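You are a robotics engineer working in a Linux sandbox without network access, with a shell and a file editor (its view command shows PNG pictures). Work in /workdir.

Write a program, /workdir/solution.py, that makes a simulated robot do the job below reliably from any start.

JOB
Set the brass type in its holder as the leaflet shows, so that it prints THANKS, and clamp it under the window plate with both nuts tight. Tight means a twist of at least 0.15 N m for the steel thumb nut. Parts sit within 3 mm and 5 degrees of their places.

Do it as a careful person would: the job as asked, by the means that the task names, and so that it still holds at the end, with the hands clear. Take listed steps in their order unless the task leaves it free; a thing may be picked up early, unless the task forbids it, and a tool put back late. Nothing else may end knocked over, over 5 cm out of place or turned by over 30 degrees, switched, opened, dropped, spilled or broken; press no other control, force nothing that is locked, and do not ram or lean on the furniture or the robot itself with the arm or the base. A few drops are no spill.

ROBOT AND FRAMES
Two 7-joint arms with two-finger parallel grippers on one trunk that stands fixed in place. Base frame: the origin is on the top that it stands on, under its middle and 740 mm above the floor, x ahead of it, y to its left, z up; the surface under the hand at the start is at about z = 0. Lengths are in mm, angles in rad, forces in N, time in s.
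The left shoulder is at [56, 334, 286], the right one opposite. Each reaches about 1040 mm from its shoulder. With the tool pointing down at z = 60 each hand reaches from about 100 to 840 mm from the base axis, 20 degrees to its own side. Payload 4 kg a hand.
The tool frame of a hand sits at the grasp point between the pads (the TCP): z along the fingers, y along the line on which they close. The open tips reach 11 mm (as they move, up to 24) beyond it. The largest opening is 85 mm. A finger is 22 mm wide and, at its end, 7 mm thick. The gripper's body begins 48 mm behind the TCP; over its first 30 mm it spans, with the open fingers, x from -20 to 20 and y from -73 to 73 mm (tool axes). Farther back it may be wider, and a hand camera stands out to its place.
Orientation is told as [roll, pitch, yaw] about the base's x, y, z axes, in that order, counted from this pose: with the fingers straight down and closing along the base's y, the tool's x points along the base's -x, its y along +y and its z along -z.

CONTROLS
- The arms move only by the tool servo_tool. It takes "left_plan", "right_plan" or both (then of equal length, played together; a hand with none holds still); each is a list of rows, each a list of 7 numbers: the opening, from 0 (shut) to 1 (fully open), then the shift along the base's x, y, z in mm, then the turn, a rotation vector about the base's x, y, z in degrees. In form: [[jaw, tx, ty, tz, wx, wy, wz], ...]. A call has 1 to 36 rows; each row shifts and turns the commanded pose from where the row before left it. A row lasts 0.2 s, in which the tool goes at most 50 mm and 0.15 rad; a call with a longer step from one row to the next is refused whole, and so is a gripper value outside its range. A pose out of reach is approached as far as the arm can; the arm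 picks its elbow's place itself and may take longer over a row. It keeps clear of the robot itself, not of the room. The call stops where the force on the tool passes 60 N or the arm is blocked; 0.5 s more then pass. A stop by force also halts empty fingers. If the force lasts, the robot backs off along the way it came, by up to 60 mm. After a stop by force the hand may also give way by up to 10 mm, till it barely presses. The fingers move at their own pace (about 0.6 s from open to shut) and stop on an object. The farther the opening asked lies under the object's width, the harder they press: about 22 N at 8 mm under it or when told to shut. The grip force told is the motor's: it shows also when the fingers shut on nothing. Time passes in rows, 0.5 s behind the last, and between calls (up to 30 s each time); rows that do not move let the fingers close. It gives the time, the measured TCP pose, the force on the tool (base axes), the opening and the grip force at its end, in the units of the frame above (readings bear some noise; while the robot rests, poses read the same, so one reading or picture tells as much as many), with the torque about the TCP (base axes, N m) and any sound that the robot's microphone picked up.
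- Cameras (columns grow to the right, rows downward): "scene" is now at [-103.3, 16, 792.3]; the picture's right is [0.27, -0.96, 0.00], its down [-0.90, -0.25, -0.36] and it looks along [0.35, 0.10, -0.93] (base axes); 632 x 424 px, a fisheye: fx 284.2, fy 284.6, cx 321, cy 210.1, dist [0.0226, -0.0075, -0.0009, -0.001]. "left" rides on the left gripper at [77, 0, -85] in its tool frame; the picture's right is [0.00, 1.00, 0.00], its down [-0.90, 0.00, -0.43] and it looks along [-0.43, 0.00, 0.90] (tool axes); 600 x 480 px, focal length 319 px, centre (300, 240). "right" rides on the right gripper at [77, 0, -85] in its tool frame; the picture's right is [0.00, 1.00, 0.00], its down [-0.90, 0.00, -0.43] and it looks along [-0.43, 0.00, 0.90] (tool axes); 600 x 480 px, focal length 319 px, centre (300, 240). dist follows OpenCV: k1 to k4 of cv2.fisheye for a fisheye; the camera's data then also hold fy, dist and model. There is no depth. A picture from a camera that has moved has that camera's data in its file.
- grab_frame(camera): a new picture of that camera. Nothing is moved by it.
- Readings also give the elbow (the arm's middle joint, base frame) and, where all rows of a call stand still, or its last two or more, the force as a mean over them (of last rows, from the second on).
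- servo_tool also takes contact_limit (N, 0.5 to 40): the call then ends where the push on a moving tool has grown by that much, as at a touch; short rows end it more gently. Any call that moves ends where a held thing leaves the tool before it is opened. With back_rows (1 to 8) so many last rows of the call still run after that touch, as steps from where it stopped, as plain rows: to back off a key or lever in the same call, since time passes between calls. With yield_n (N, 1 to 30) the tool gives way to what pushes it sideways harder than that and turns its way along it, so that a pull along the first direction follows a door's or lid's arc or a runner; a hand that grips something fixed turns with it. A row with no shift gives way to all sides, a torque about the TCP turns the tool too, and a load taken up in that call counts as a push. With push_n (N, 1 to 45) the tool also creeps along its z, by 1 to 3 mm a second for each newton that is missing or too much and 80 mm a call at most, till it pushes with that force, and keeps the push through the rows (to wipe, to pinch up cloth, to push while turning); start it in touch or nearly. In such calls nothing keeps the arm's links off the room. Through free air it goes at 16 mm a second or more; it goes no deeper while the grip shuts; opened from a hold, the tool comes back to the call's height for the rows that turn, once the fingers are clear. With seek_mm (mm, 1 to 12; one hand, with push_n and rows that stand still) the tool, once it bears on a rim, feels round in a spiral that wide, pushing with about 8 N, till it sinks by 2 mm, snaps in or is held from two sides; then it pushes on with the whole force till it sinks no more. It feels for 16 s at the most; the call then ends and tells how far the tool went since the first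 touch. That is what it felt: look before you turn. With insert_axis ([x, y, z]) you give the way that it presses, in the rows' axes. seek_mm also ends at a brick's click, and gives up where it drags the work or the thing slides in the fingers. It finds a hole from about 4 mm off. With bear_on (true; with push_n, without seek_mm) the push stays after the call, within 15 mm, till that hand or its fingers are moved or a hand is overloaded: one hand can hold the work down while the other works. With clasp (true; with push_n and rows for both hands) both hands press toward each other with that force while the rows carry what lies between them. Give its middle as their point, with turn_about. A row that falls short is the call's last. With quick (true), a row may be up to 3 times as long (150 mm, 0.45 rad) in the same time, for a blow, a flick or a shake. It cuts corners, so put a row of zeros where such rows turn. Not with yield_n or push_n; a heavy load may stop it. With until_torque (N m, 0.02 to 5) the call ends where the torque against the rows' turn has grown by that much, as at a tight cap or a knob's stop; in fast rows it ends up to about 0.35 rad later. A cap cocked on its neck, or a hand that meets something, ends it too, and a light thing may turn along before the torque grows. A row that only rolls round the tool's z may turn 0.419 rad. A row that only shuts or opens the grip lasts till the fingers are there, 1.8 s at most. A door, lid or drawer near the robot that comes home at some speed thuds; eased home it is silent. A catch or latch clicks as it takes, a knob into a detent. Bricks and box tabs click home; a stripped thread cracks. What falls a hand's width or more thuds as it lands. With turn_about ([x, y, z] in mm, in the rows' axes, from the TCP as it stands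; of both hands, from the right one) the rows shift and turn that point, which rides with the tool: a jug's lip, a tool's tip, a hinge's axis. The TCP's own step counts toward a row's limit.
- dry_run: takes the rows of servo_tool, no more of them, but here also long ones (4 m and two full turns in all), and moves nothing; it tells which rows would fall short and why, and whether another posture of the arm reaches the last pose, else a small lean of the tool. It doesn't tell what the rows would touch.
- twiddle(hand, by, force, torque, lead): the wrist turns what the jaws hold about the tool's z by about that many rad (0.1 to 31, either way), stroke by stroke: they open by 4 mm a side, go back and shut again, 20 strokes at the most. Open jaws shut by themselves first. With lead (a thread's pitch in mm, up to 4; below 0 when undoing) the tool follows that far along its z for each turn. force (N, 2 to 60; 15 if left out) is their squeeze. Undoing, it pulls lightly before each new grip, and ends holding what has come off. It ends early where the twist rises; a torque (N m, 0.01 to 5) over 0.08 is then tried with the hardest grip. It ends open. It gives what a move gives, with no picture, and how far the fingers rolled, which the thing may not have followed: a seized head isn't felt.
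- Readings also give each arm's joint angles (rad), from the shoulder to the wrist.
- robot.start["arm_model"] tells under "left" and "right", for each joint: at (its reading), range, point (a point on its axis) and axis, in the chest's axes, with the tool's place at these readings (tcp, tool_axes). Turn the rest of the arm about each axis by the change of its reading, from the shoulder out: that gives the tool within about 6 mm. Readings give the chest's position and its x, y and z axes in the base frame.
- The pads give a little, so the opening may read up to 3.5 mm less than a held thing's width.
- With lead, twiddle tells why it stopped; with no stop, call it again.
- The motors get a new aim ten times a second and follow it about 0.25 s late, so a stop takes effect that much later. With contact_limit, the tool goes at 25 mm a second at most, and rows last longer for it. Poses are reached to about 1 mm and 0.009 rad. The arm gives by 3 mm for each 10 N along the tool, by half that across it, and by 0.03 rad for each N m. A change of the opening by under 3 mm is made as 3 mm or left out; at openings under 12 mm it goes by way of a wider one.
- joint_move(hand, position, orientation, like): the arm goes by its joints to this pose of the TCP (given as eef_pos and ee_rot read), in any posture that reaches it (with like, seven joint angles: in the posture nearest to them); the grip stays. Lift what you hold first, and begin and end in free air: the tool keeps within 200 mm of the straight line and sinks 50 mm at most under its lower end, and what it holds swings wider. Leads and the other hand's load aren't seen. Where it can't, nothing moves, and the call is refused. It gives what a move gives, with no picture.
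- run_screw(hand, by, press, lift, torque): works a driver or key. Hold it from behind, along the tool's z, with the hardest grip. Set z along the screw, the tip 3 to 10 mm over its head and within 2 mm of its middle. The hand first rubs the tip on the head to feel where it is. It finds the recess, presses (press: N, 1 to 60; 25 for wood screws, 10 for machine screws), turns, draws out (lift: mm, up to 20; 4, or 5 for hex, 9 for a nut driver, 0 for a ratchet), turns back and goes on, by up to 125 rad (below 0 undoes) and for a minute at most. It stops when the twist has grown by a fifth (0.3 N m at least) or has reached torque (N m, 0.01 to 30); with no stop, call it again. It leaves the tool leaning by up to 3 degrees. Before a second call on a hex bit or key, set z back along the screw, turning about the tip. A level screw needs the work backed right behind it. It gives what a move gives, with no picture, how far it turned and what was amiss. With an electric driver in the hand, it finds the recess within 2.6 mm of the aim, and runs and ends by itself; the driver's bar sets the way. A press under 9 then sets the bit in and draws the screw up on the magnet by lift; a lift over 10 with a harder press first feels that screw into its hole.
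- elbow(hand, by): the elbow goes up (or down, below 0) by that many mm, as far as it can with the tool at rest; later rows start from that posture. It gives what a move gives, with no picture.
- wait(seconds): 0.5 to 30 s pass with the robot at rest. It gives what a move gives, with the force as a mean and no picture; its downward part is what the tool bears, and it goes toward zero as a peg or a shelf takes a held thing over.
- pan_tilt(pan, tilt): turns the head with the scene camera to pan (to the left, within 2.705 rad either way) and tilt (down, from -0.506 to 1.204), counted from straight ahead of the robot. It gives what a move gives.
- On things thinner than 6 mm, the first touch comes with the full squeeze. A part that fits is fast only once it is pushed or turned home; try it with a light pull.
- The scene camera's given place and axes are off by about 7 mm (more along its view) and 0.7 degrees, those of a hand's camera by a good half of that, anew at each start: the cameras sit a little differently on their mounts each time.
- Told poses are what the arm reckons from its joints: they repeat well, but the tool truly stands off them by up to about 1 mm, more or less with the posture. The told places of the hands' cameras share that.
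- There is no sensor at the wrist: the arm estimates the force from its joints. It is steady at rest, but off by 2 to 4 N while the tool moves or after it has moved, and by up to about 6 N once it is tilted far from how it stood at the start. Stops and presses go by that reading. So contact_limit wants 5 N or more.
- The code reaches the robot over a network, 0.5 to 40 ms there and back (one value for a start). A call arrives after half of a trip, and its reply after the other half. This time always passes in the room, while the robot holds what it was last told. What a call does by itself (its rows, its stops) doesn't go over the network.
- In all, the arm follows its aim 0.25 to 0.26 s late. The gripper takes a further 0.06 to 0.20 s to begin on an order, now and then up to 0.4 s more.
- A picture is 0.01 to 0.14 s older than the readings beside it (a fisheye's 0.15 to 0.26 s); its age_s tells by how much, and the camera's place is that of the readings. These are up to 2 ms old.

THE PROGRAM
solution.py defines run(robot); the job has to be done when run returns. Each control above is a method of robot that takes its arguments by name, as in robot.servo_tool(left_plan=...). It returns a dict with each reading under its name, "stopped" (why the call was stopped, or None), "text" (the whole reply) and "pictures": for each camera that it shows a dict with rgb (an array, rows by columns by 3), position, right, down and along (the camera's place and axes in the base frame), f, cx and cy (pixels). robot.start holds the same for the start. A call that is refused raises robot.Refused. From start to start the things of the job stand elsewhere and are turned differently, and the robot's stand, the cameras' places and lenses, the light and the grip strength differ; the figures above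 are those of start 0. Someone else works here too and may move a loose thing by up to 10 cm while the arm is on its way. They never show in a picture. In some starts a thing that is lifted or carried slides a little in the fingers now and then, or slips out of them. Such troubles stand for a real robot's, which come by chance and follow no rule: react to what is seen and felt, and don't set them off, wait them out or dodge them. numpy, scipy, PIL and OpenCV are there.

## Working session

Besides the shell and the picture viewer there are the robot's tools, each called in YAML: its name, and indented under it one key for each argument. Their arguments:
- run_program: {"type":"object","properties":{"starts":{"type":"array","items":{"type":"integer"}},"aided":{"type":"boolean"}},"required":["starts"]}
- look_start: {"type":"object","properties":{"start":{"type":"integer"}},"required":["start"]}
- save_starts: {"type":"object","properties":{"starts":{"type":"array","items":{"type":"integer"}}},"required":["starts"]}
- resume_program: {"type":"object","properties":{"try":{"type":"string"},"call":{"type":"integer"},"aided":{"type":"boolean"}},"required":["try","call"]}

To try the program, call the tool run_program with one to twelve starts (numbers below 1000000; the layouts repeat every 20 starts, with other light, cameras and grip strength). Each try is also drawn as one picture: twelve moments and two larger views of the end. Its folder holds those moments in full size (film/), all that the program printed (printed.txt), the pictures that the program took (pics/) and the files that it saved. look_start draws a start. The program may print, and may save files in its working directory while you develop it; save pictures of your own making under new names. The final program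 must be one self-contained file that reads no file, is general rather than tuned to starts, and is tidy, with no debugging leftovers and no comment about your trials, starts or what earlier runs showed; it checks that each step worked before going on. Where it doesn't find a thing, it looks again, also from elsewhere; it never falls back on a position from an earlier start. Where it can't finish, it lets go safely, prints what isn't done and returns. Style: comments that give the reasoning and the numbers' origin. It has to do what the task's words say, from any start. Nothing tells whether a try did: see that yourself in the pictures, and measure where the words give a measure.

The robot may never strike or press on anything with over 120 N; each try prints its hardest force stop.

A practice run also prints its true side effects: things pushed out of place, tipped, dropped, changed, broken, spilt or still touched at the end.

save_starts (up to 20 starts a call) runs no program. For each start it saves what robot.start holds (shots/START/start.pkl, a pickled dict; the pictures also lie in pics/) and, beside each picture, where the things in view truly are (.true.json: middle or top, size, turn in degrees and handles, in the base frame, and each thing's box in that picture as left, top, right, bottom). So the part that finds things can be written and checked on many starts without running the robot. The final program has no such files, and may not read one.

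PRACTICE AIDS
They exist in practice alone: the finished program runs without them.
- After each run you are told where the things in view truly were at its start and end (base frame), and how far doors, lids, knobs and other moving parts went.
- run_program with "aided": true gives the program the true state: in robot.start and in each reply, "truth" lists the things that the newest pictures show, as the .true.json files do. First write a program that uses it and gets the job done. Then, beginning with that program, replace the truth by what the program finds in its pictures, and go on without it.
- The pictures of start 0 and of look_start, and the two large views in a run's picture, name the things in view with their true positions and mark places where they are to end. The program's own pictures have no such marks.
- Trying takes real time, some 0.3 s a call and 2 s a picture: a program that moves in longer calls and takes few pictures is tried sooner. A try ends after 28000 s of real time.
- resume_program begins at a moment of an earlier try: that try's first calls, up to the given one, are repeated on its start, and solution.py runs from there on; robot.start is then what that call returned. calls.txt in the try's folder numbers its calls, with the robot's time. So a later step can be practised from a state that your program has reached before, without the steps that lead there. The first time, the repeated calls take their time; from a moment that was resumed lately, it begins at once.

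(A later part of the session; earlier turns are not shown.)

View /workdir/w/sc0.png

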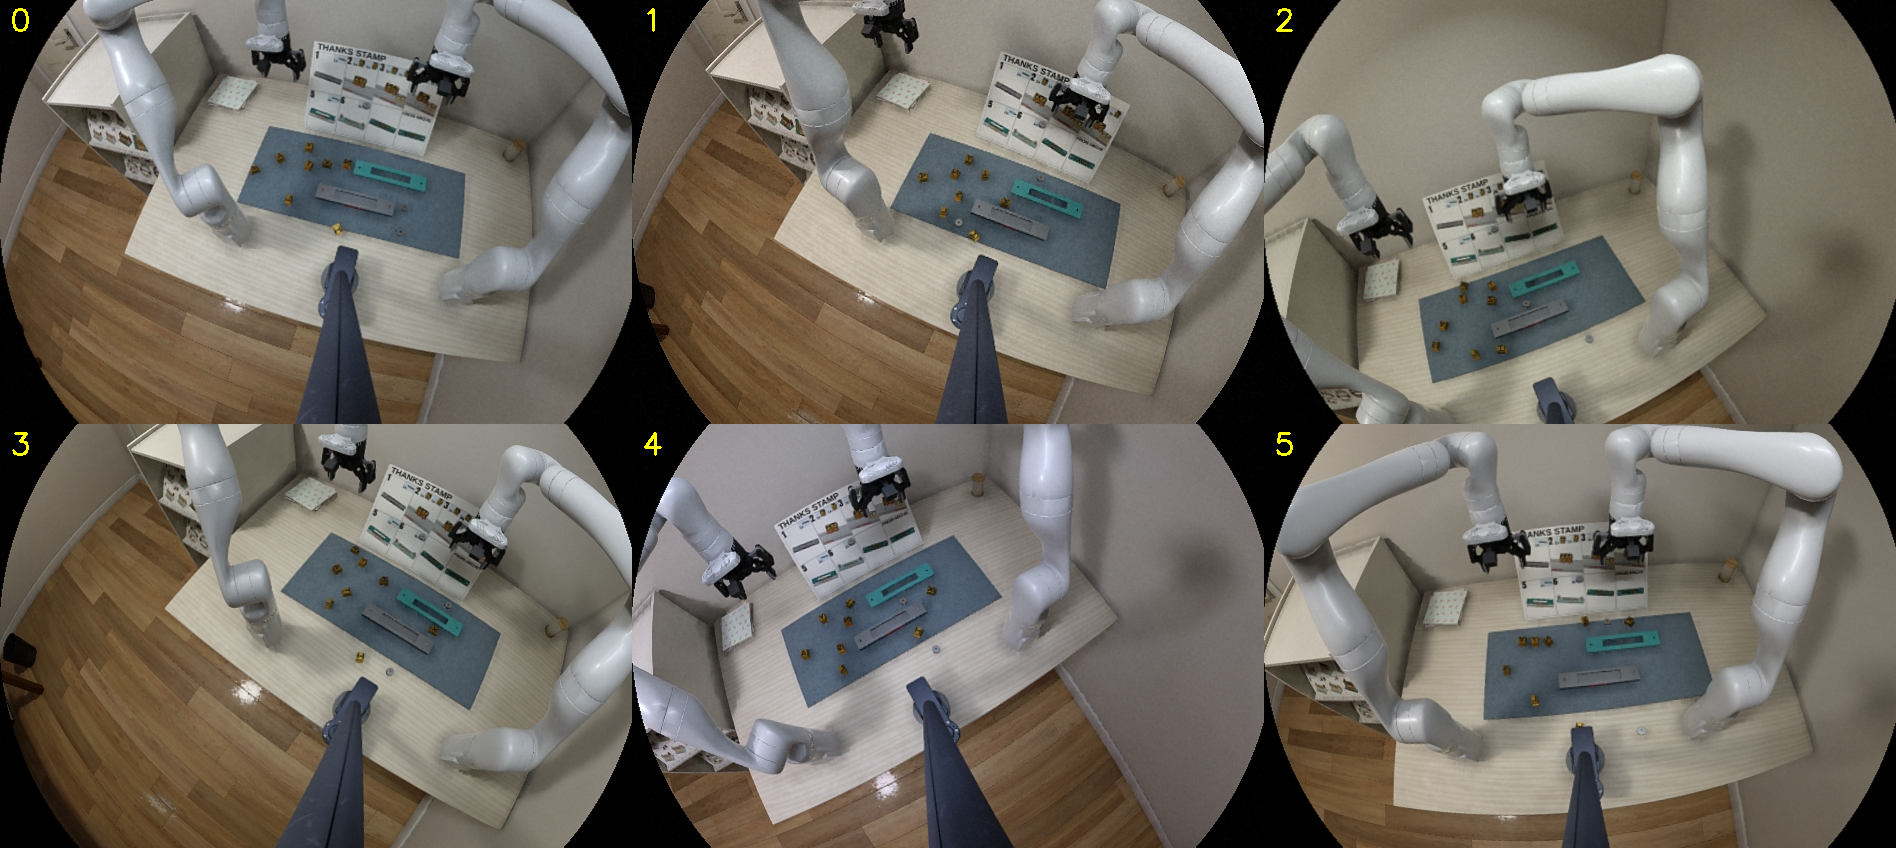

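View /workdir/w/sc6.png

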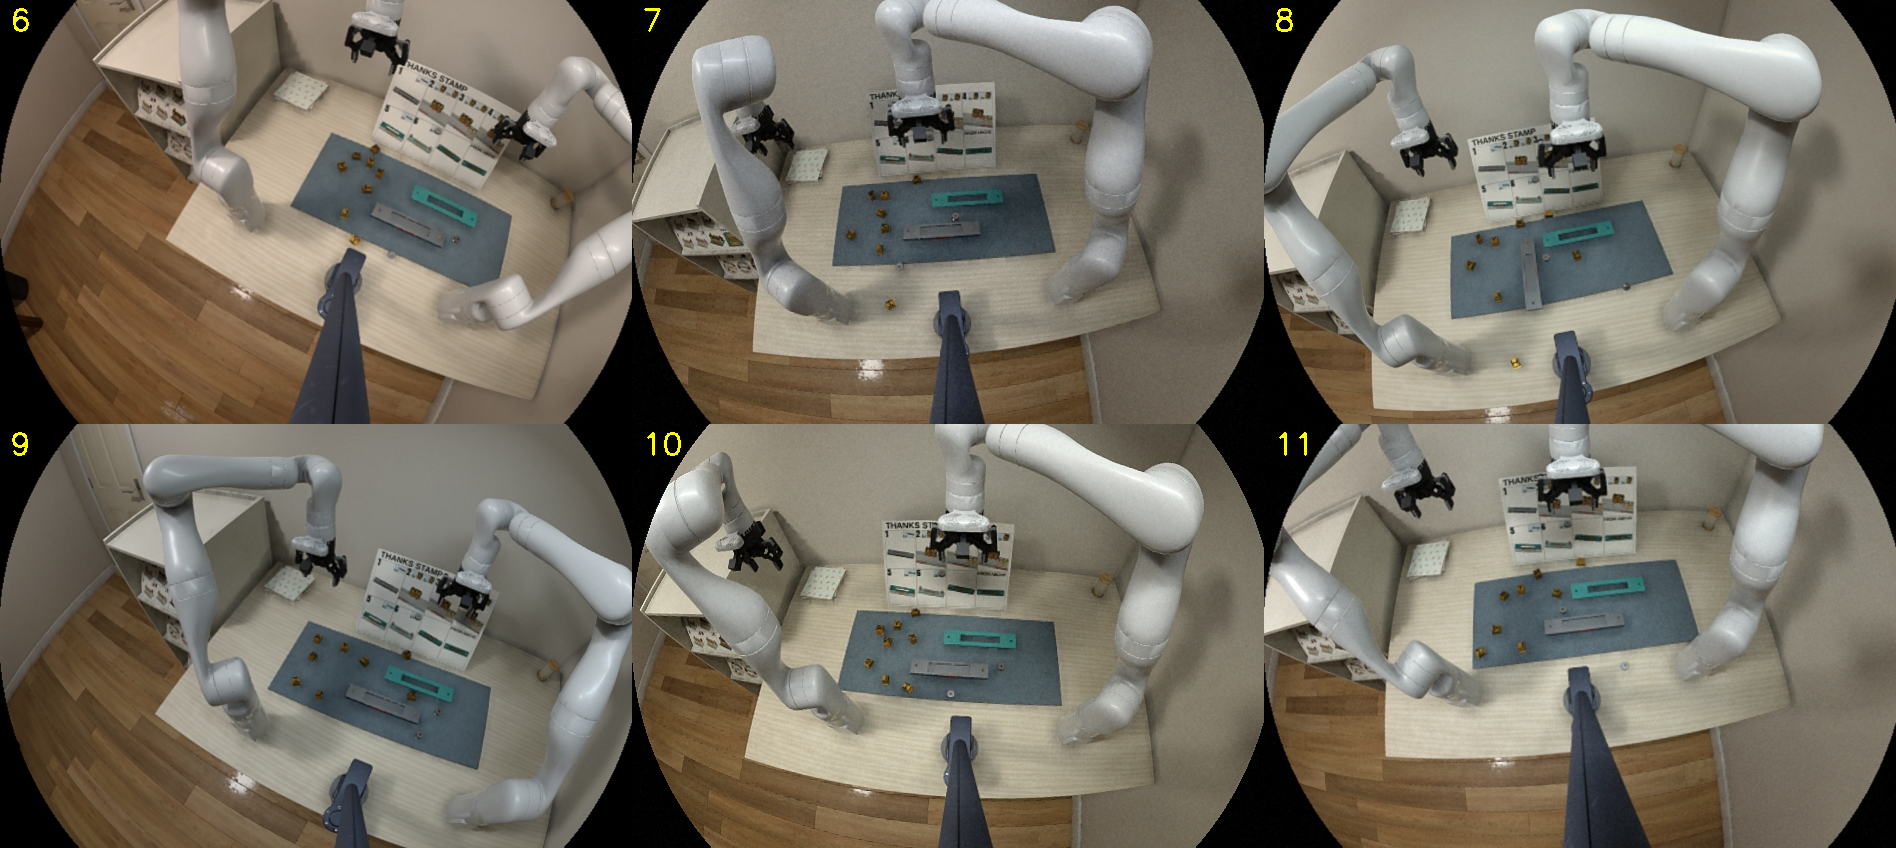

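View /workdir/w/sc12.png

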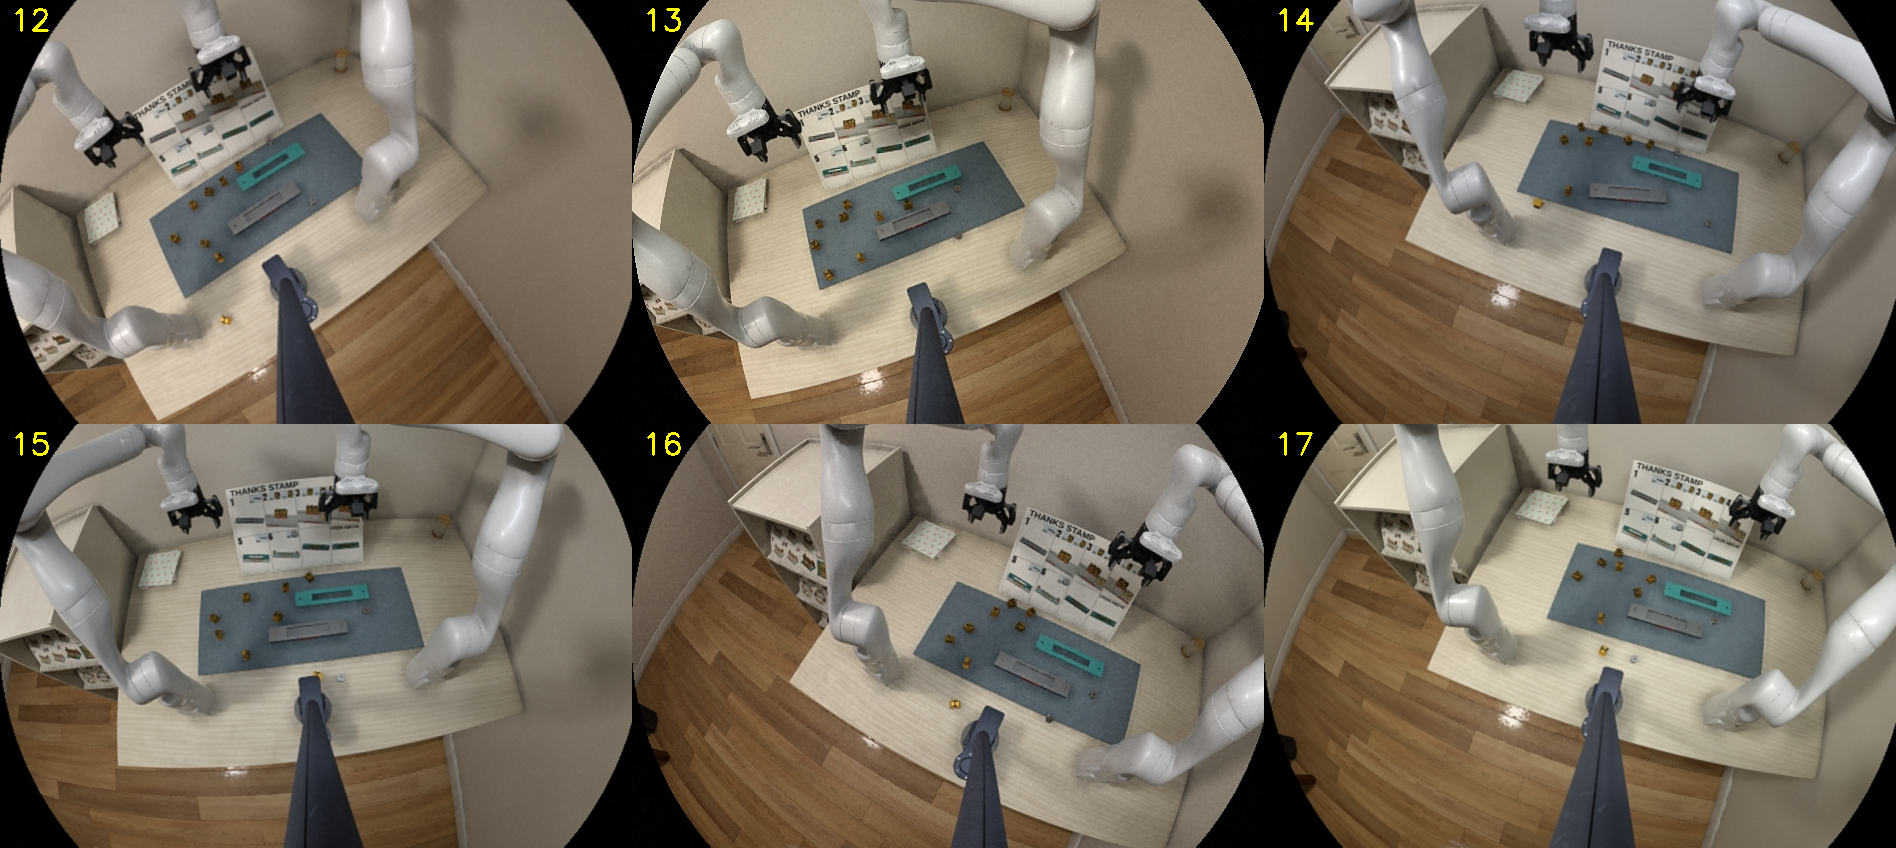

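```bash
cd /workdir; mkdir -p dev; cat > dev/base.py <<'EOF'
import numpy as np, cv2, pickle, json, time
from scipy.spatial.transform import Rotation as Rot
R0=np.diag([-1.,1.,-1.])
def ori(roll=0,pitch=0,yaw=0): return Rot.from_euler('xyz',[roll,pitch,yaw],degrees=True).as_matrix()@R0
class Arm:
    def __init__(s,robot,name):
        s.robot=robot;s.n=name;s.jaw=1.0;s.read(robot.start)
    def read(s,r):
        s.r=r
        s.p=np.array(r[s.n+'_eef_pos'],float);s.R=Rot.from_euler('xyz',r[s.n+'_ee_rot']).as_matrix()@R0
        return r
    def go(s,p=None,R=None,jaw=None,step=40,turn=8,settle=0,**kw):
        p=s.p if p is None else np.array(p,float); R=s.R if R is None else R
        if jaw is not None: s.jaw=jaw
        d=p-s.p; w=np.degrees(Rot.from_matrix(R@s.R.T).as_rotvec())
        n=max(1,int(np.ceil(max(np.linalg.norm(d)/step,np.linalg.norm(w)/turn))))
        rows=[[s.jaw,*(d/n),*(w/n)]]*n+[[s.jaw,0,0,0,0,0,0]]*settle
        rows=[[float(x) for x in r] for r in rows]
        for i in range(0,len(rows),36):
            r=s.read(s.robot.servo_tool(**{s.n+'_plan':rows[i:i+36]},**kw))
            if r['stopped']: print('STOP',r['stopped']);break
        return r
    def pic(s,tag=None):
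        r=s.robot.grab_frame(camera=s.n); c=r['pictures'][s.n]
        if tag: pickle.dump(dict(c,truth=r.get('truth'),p=s.p,R=s.R),open(tag+'.pkl','wb'))
        return c
EOF
cat dev/base.py > solution.py; cat >> solution.py <<'EOF'
def run(robot):
    L=Arm(robot,'left');Rr=Arm(robot,'right')
    r=Rr.go([400,-110,300]); print(r.keys(), list(r['pictures'].keys())); print(r['text'])
    t=Rr.robot.grab_frame(camera='right'); print(t.keys()); print(t['text'])
    L.go([400,400,300])
    Rr.go([400,30,250],ori(0,-30,0),settle=2);print(Rr.p);Rr.pic('leaf_all')
    for i,y in enumerate([-120,-20,85,190]):
        Rr.go([500,y,235],ori(0,-22,0),settle=2);print(Rr.p);Rr.pic(f'leaf_top{i}')
    for i,y in enumerate([190,85,-20,-120]):
        Rr.go([450,y,125],ori(0,-15,0),settle=2);print(Rr.p);Rr.pic(f'leaf_bot{i}')
    Rr.go([300,-50,150],ori(0,0,0),settle=2)
    for i,y in enumerate([-70,14,100]):
        Rr.go([260,y,75],ori(0,0,0),settle=2);print(Rr.p);Rr.pic(f'holder{i}')
    Rr.go([290,14,130],ori(0,25,0),settle=2);print(Rr.p);Rr.pic(f'holder_top')
    Rr.go([260,14,80],ori(0,-25,0),settle=2);print(Rr.p);Rr.pic(f'holder_side')
    Rr.go([360,-76,75],ori(0,0,0),settle=2);print(Rr.p);Rr.pic(f'plate')
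    Rr.go([360,-76,55],ori(0,-25,0),settle=2);print(Rr.p);Rr.pic(f'plate_side')
    Rr.go([280,-136,75],ori(0,0,0),settle=2)
    Rr.go([280,-136,45],ori(0,0,0),settle=2);print(Rr.p);Rr.pic(f'nut')
    Rr.go([280,-136,75],ori(0,0,0),settle=2)
    Rr.go([370,66,75],ori(0,0,0),settle=2)
    Rr.go([370,66,55],ori(0,0,0),settle=2);print(Rr.p);Rr.pic(f'n')
    Rr.go([350,127,65],ori(0,-25,0),settle=2);print(Rr.p);Rr.pic(f'k')
    print(Rr.r['text'])
EOF
```

```text
(no output)
```

run_program:
  starts: [0]
  aided: true

```text
start 0: the program ran to its end; ended at 42 s after 45 calls; force stops 0; side effects: none; picture: runs/002_start0/film.png
truly, at the start (base frame, mm): type holder middle [242.0, 14.0, 24.0], turned -90.0 degrees; brass letter t type middle [319.0, 180.0, 20.0], turned -102.0 degrees; brass letter h type middle [139.0, 41.0, 17.0], turned 126.0 degrees; brass letter a type middle [322.0, 279.0, 20.0], turned -46.0 degrees; brass letter n type middle [356.0, 66.0, 20.0], turned -95.0 degrees; brass letter k type middle [339.0, 127.0, 20.0], turned -178.0 degrees; brass letter s type middle [260.0, 343.0, 20.0], turned -144.0 degrees; window plate middle [352.0, -76.0, 21.0], turned -90.0 degrees; steel thumb nut middle [181.0, -138.0, 13.0], turned 71.0 degrees; steel thumb nut middle [261.0, -136.0, 13.0], turned 62.0 degrees; brass letter y type middle [385.0, 200.0, 20.0], turned -89.0 degrees; stamp leaflet middle [564.0, 35.0, 133.0], turned -90.0 degrees; type project board middle [297.0, 14.0, 9.0], turned -90.0 degrees; brass letter l type middle [190.0, 204.0, 20.0], turned -85.0 degrees; floral paper pad middle [569.0, 570.0, 14.0], turned -97.0 degrees; script paper pad middle [574.0, 575.0, 5.0], turned -86.0 degrees
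truly, at the end (base frame, mm): type holder middle [242.0, 14.0, 24.0], turned -90.0 degrees; brass letter t type middle [319.0, 180.0, 20.0], turned -102.0 degrees; brass letter h type middle [139.0, 41.0, 17.0], turned 126.0 degrees; brass letter a type middle [322.0, 279.0, 20.0], turned -46.0 degrees; brass letter n type middle [356.0, 66.0, 20.0], turned -95.0 degrees; brass letter k type middle [339.0, 127.0, 20.0], turned -178.0 degrees; brass letter s type middle [260.0, 343.0, 20.0], turned -144.0 degrees; window plate middle [352.0, -76.0, 21.0], turned -90.0 degrees; steel thumb nut middle [181.0, -138.0, 13.0], turned 71.0 degrees; steel thumb nut middle [261.0, -136.0, 13.0], turned 62.0 degrees; brass letter y type middle [385.0, 200.0, 20.0], turned -89.0 degrees; type project board middle [297.0, 14.0, 9.0], turned -90.0 degrees; brass letter l type middle [190.0, 204.0, 20.0], turned -85.0 degrees; stamp leaflet middle [564.0, 35.0, 133.0], turned -90.0 degrees; floral paper pad middle [569.0, 570.0, 14.0], turned -97.0 degrees; script paper pad middle [574.0, 575.0, 5.0], turned -86.0 degrees
, 'clock', 'left_eef_pos', 'left_ee_rot', 'left_ft_force', 'left_ft_torque', 'left_width', 'left_grip_force', 'left_joint angles', 'left_elbow', 'right_eef_pos', 'right_ee_rot', 'right_ft_force', 'right_ft_torque', 'right_width', 'right_grip_force', 'right_joint angles', 'right_elbow', "right joints allow a turn about the tool's z of", 'chest position', 'chest axes', 'head pan, tilt', 'truth', 'pictures']) []
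clock: 0.9
left_eef_pos: [455.8, 295.8, 249.5]
left_ee_rot: [-0.002, 0.001, 0.002]
left_ft_force: [0.3, -0.1, -0.3]
left_ft_torque: [0.01, 0.05, 0.0]
left_width: 85.3
left_grip_force: 0.0
left_joint angles: [-0.752, 0.63, -1.354, 1.709, 0.632, 1.332, 2.417]
left_elbow: [229.9, 503.1, 630.0]
right_eef_pos: [400.1, -110.9, 299.6]
right_ee_rot: [-0.002, -0.003, 0.002]
right_ft_force: [-0.5, -1.5, 0.0]
right_ft_torque: [0.49, 0.13, 0.09]
right_width: 85.3
right_grip_force: 0.1
right_joint angles: [0.096, 0.307, -0.641, 1.585, 0.192, 1.312, 2.381]
right_elbow: [182.9, -325.0, 687.8]
right joints allow a turn about the tool's z of: [5.76, -1.571]
chest position: [-0.0, -0.1, 285.9]
chest axes: [[1.0, 0.0, 0.0], [0.0, 1.0, 0.0], [0.0, 0.0, 1.0]]
head pan, tilt: [0.274, 1.201]
dict_keys(['stopped', 'text', 'taken', 'truth', 'pictures'])
taken
[399.5  30.4 250.5]
[ 500.4 -120.4  234.7]
[499.9 -19.3 235.1]
[499.9  85.2 234.7]
[499.8 189.3 235.4]
[449.9 190.3 125.6]
[449.7  84.6 124.8]
[449.9 -19.4 124.9]
[ 450.2 -120.2  124.7]
[260.  -70.   75.7]
[259.7  14.6  74.8]
[260.6  99.7  74.9]
[289.9  14.  130.7]
[259.3  13.8  79.9]
[360.  -75.1  75. ]
[360.2 -75.9  54.6]
[ 280.  -135.6   45. ]
[369.8  66.1  55.1]
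[350.2 126.9  65.6]
clock: 41.5
left_eef_pos: [399.6, 399.4, 300.3]
left_ee_rot: [-0.002, 0.0, 0.002]
left_ft_force: [0.3, -0.8, 0.7]
left_mean force: [0.29, -1.02, 0.52]
left_ft_torque: [0.35, 0.08, 0.16]
left_width: 85.3
left_grip_force: 0.0
left_joint angles: [-1.236, 0.562, -1.6, 1.737, 0.564, 1.445, 2.693]
left_elbow: [120.1, 539.8, 645.1]
right_eef_pos: [350.2, 126.9, 65.6]
right_ee_rot: [-0.002, -0.443, 0.002]
right_ft_force: [-0.3, -1.1, -0.3]
right_mean force: [0.12, -0.53, -0.05]
right_ft_torque: [0.16, 0.02, 0.03]
right_width: 85.3
right_grip_force: 0.0
right_joint angles: [1.314, 0.756, 0.122, 1.719, 0.611, 0.607, 1.414]
right_elbow: [138.1, -52.1, 591.0]
right joints allow a turn about the tool's z of: [3.491, -1.92]
chest position: [-0.0, -0.1, 285.9]
chest axes: [[1.0, 0.0, 0.0], [0.0, 1.0, 0.0], [0.0, 0.0, 1.0]]
head pan, tilt: [0.274, 1.201]
```

```bash
cd /workdir; ls runs/002_start0 runs/002_start0/*/ | head -90; head -20 runs/002_start0/calls.txt; cat > dev/mont.py <<'EOF'
import sys,pickle,cv2,numpy as np
def mont(files,out,cols=2,rot=True,scale=1.5):
    ims=[]
    for f in files:
        im=pickle.load(open(f,'rb'))['rgb'][:,:,::-1] if f.endswith('pkl') else cv2.imread(f)
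        if rot: im=im[::-1,::-1]
        im=cv2.resize(np.ascontiguousarray(im),None,fx=scale,fy=scale,interpolation=cv2.INTER_CUBIC)
        cv2.putText(im,f.split('/')[-1][:-4],(5,18),0,.6,(0,0,255),2)
        ims.append(im)
    H=max(i.shape[0] for i in ims);W=max(i.shape[1] for i in ims)
    ims=[cv2.copyMakeBorder(i,0,H-i.shape[0],0,W-i.shape[1],cv2.BORDER_CONSTANT) for i in ims]
    while len(ims)%cols: ims.append(np.zeros_like(ims[0]))
    cv2.imwrite(out,np.vstack([np.hstack(ims[i:i+cols]) for i in range(0,len(ims),cols)]))
if __name__=='__main__':
    mont(sys.argv[4:],sys.argv[1],int(sys.argv[2]),True,float(sys.argv[3]))
EOF
d=runs/002_start0; python3 dev/mont.py w/a.png 2 1.5 $d/leaf_top{3,2,1,0}.pkl;python3 dev/mont.py w/b.png 2 1.5 $d/leaf_bot{0,1,2,3}.pkl; python3 dev/mont.py w/c.png 1 2 $d/leaf_all.pkl
```

```text
runs/002_start0:
calls.txt
film
film.png
holder0.pkl
holder1.pkl
holder2.pkl
holder_side.pkl
holder_top.pkl
k.pkl
leaf_all.pkl
leaf_bot0.pkl
leaf_bot1.pkl
leaf_bot2.pkl
leaf_bot3.pkl
leaf_top0.pkl
leaf_top1.pkl
leaf_top2.pkl
leaf_top3.pkl
n.pkl
nut.pkl
pics
plate.pkl
plate_side.pkl
printed.txt
solution.py

runs/002_start0/film/:
00_0s.png
01_6s.png
02_6s.png
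03_13s.png
04_19s.png
05_19s.png
06_26s.png
07_26s.png
08_32s.png
09_39s.png
10_39s.png
11_42s.png

runs/002_start0/pics/:
000_left.json
000_left.png
000_right.json
000_right.png
000_scene.json
000_scene.png
002_right.json
002_right.png
005_right.json
005_right.png
008_right.json
008_right.png
010_right.json
010_right.png
012_right.json
012_right.png
014_right.json
014_right.png
017_right.json
017_right.png
019_right.json
019_right.png
021_right.json
021_right.png
023_right.json
023_right.png
027_right.json
027_right.png
029_right.json
029_right.png
031_right.json
031_right.png
034_right.json
034_right.png
036_right.json
036_right.png
038_right.json
038_right.png
041_right.json
041_right.png
044_right.json
044_right.png
049_right.json
049_right.png
051_right.json
051_right.png
1 0.9 s servo_tool
2 1.0 s grab_frame
3 2.3 s servo_tool
4 4.1 s servo_tool
5 4.2 s grab_frame
6 6.1 s servo_tool
7 6.1 s grab_frame
8 7.7 s servo_tool
9 7.7 s grab_frame
10 9.2 s servo_tool
11 9.3 s grab_frame
12 10.8 s servo_tool
13 10.8 s grab_frame
14 12.6 s servo_tool
15 12.6 s grab_frame
16 14.2 s servo_tool
17 14.2 s grab_frame
18 15.7 s servo_tool
19 15.8 s grab_frame
20 17.3 s servo_tool
```

View /workdir/w/c.png

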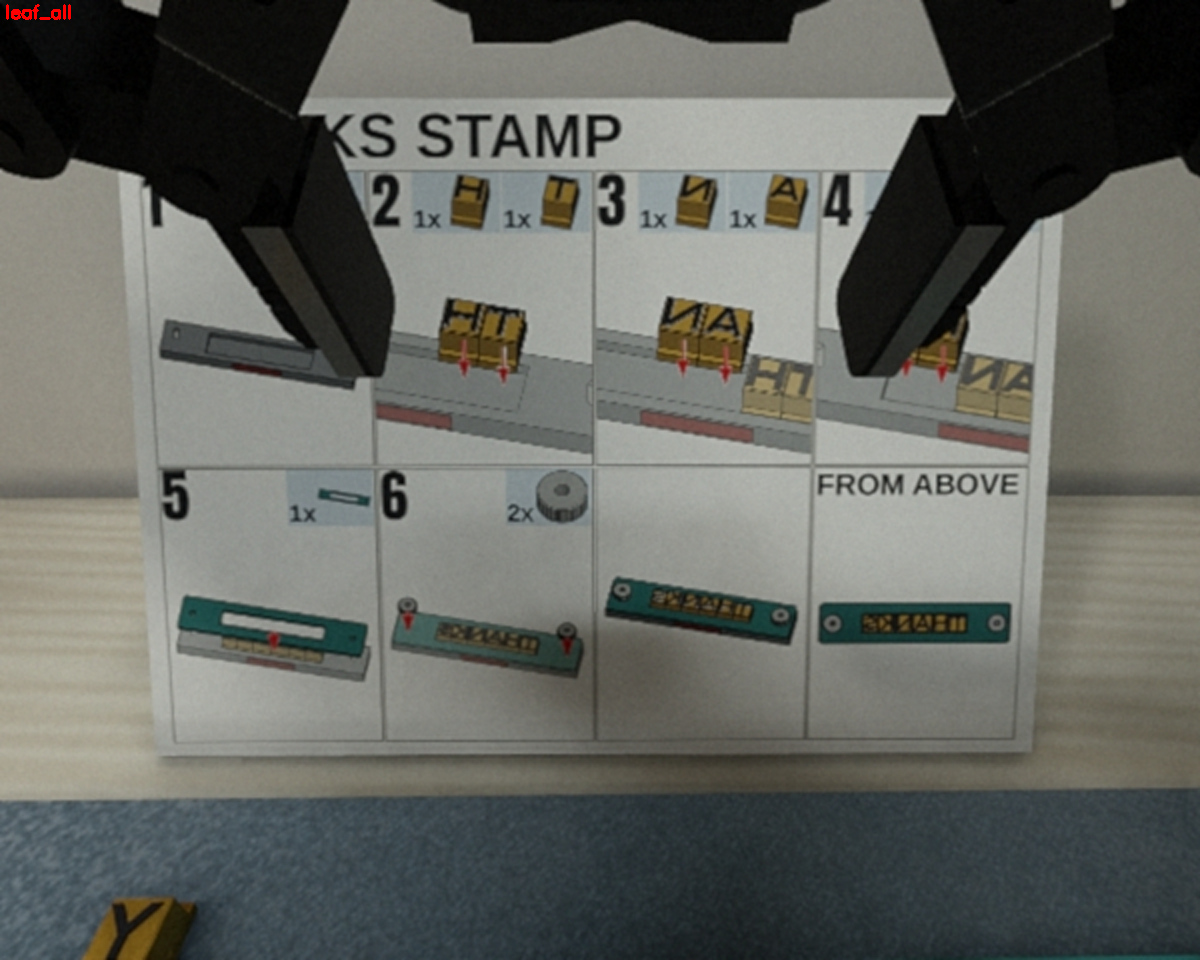

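View /workdir/w/a.png

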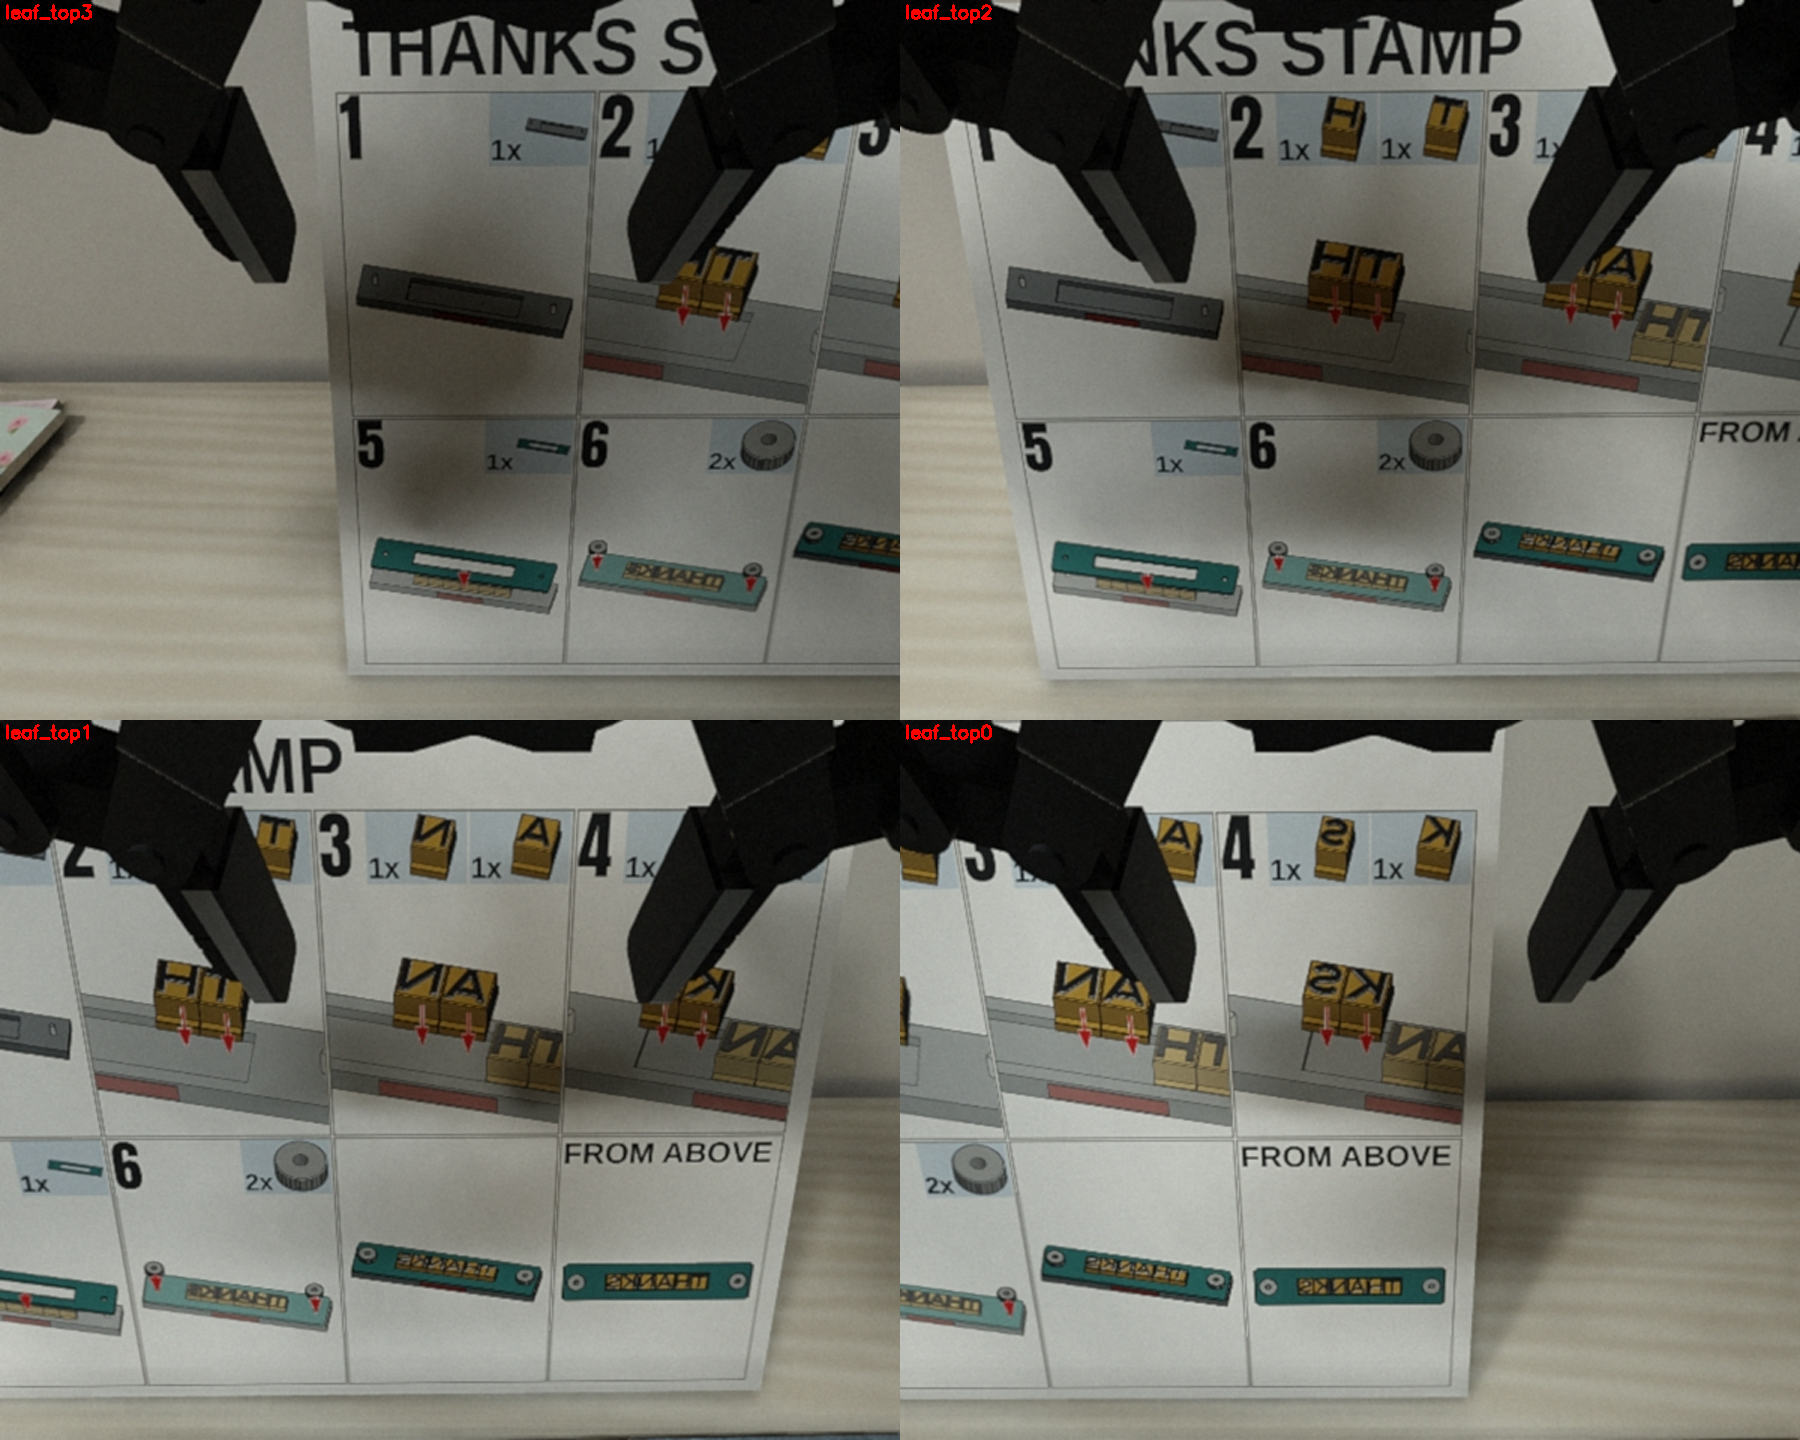

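View /workdir/w/b.png

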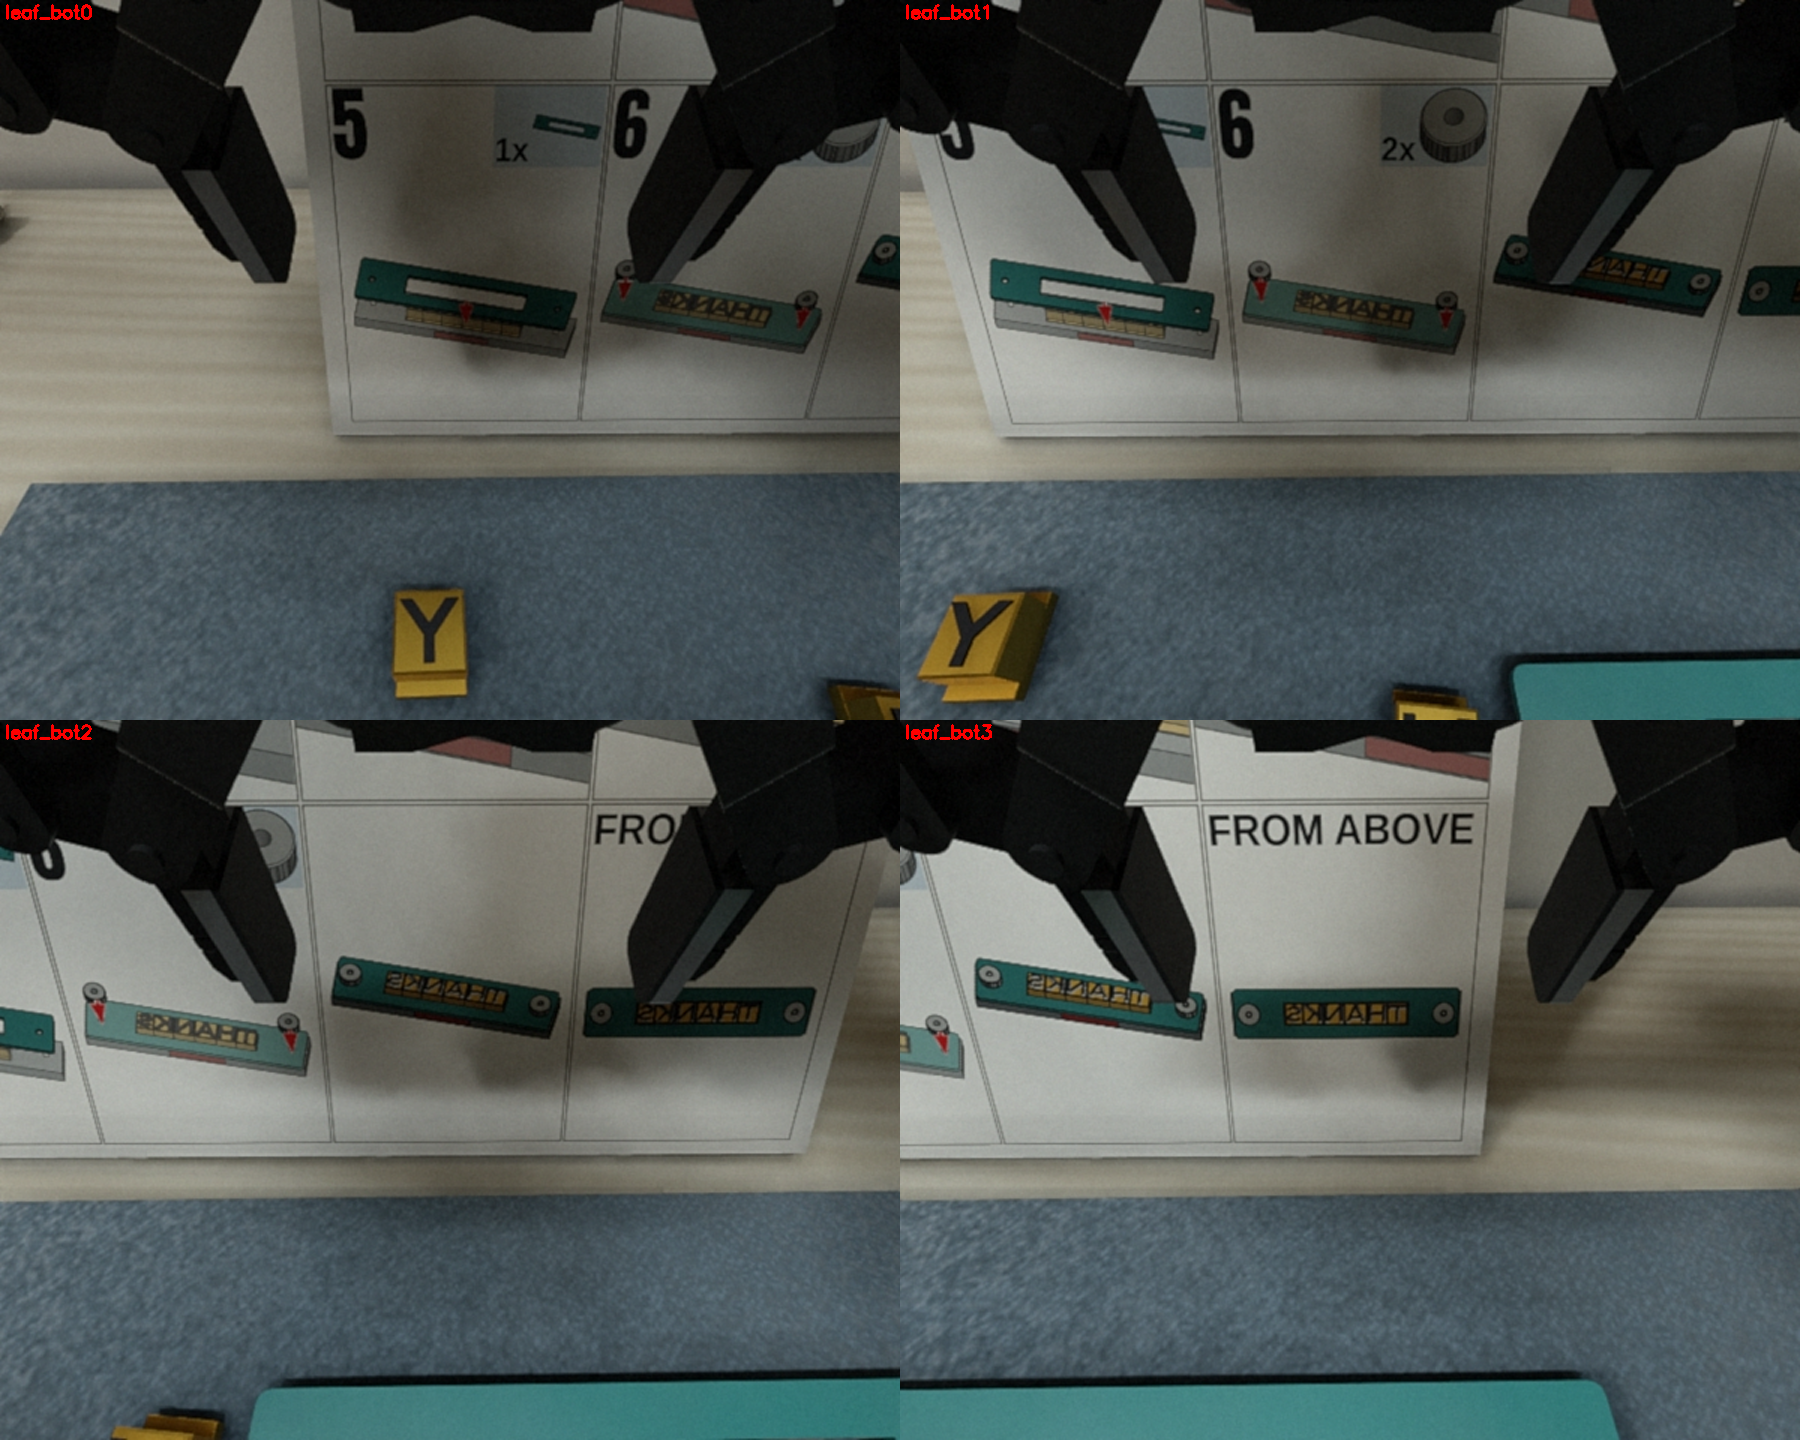

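```bash
cd /workdir; d=runs/002_start0; python3 dev/mont.py w/a.png 3 1 $d/{holder2,holder1,holder0,holder_top,holder_side,plate}.pkl;python3 dev/mont.py w/b.png 2 1.2 $d/{plate_side,nut,n,k}.pkl
```

```text
(no output)
```

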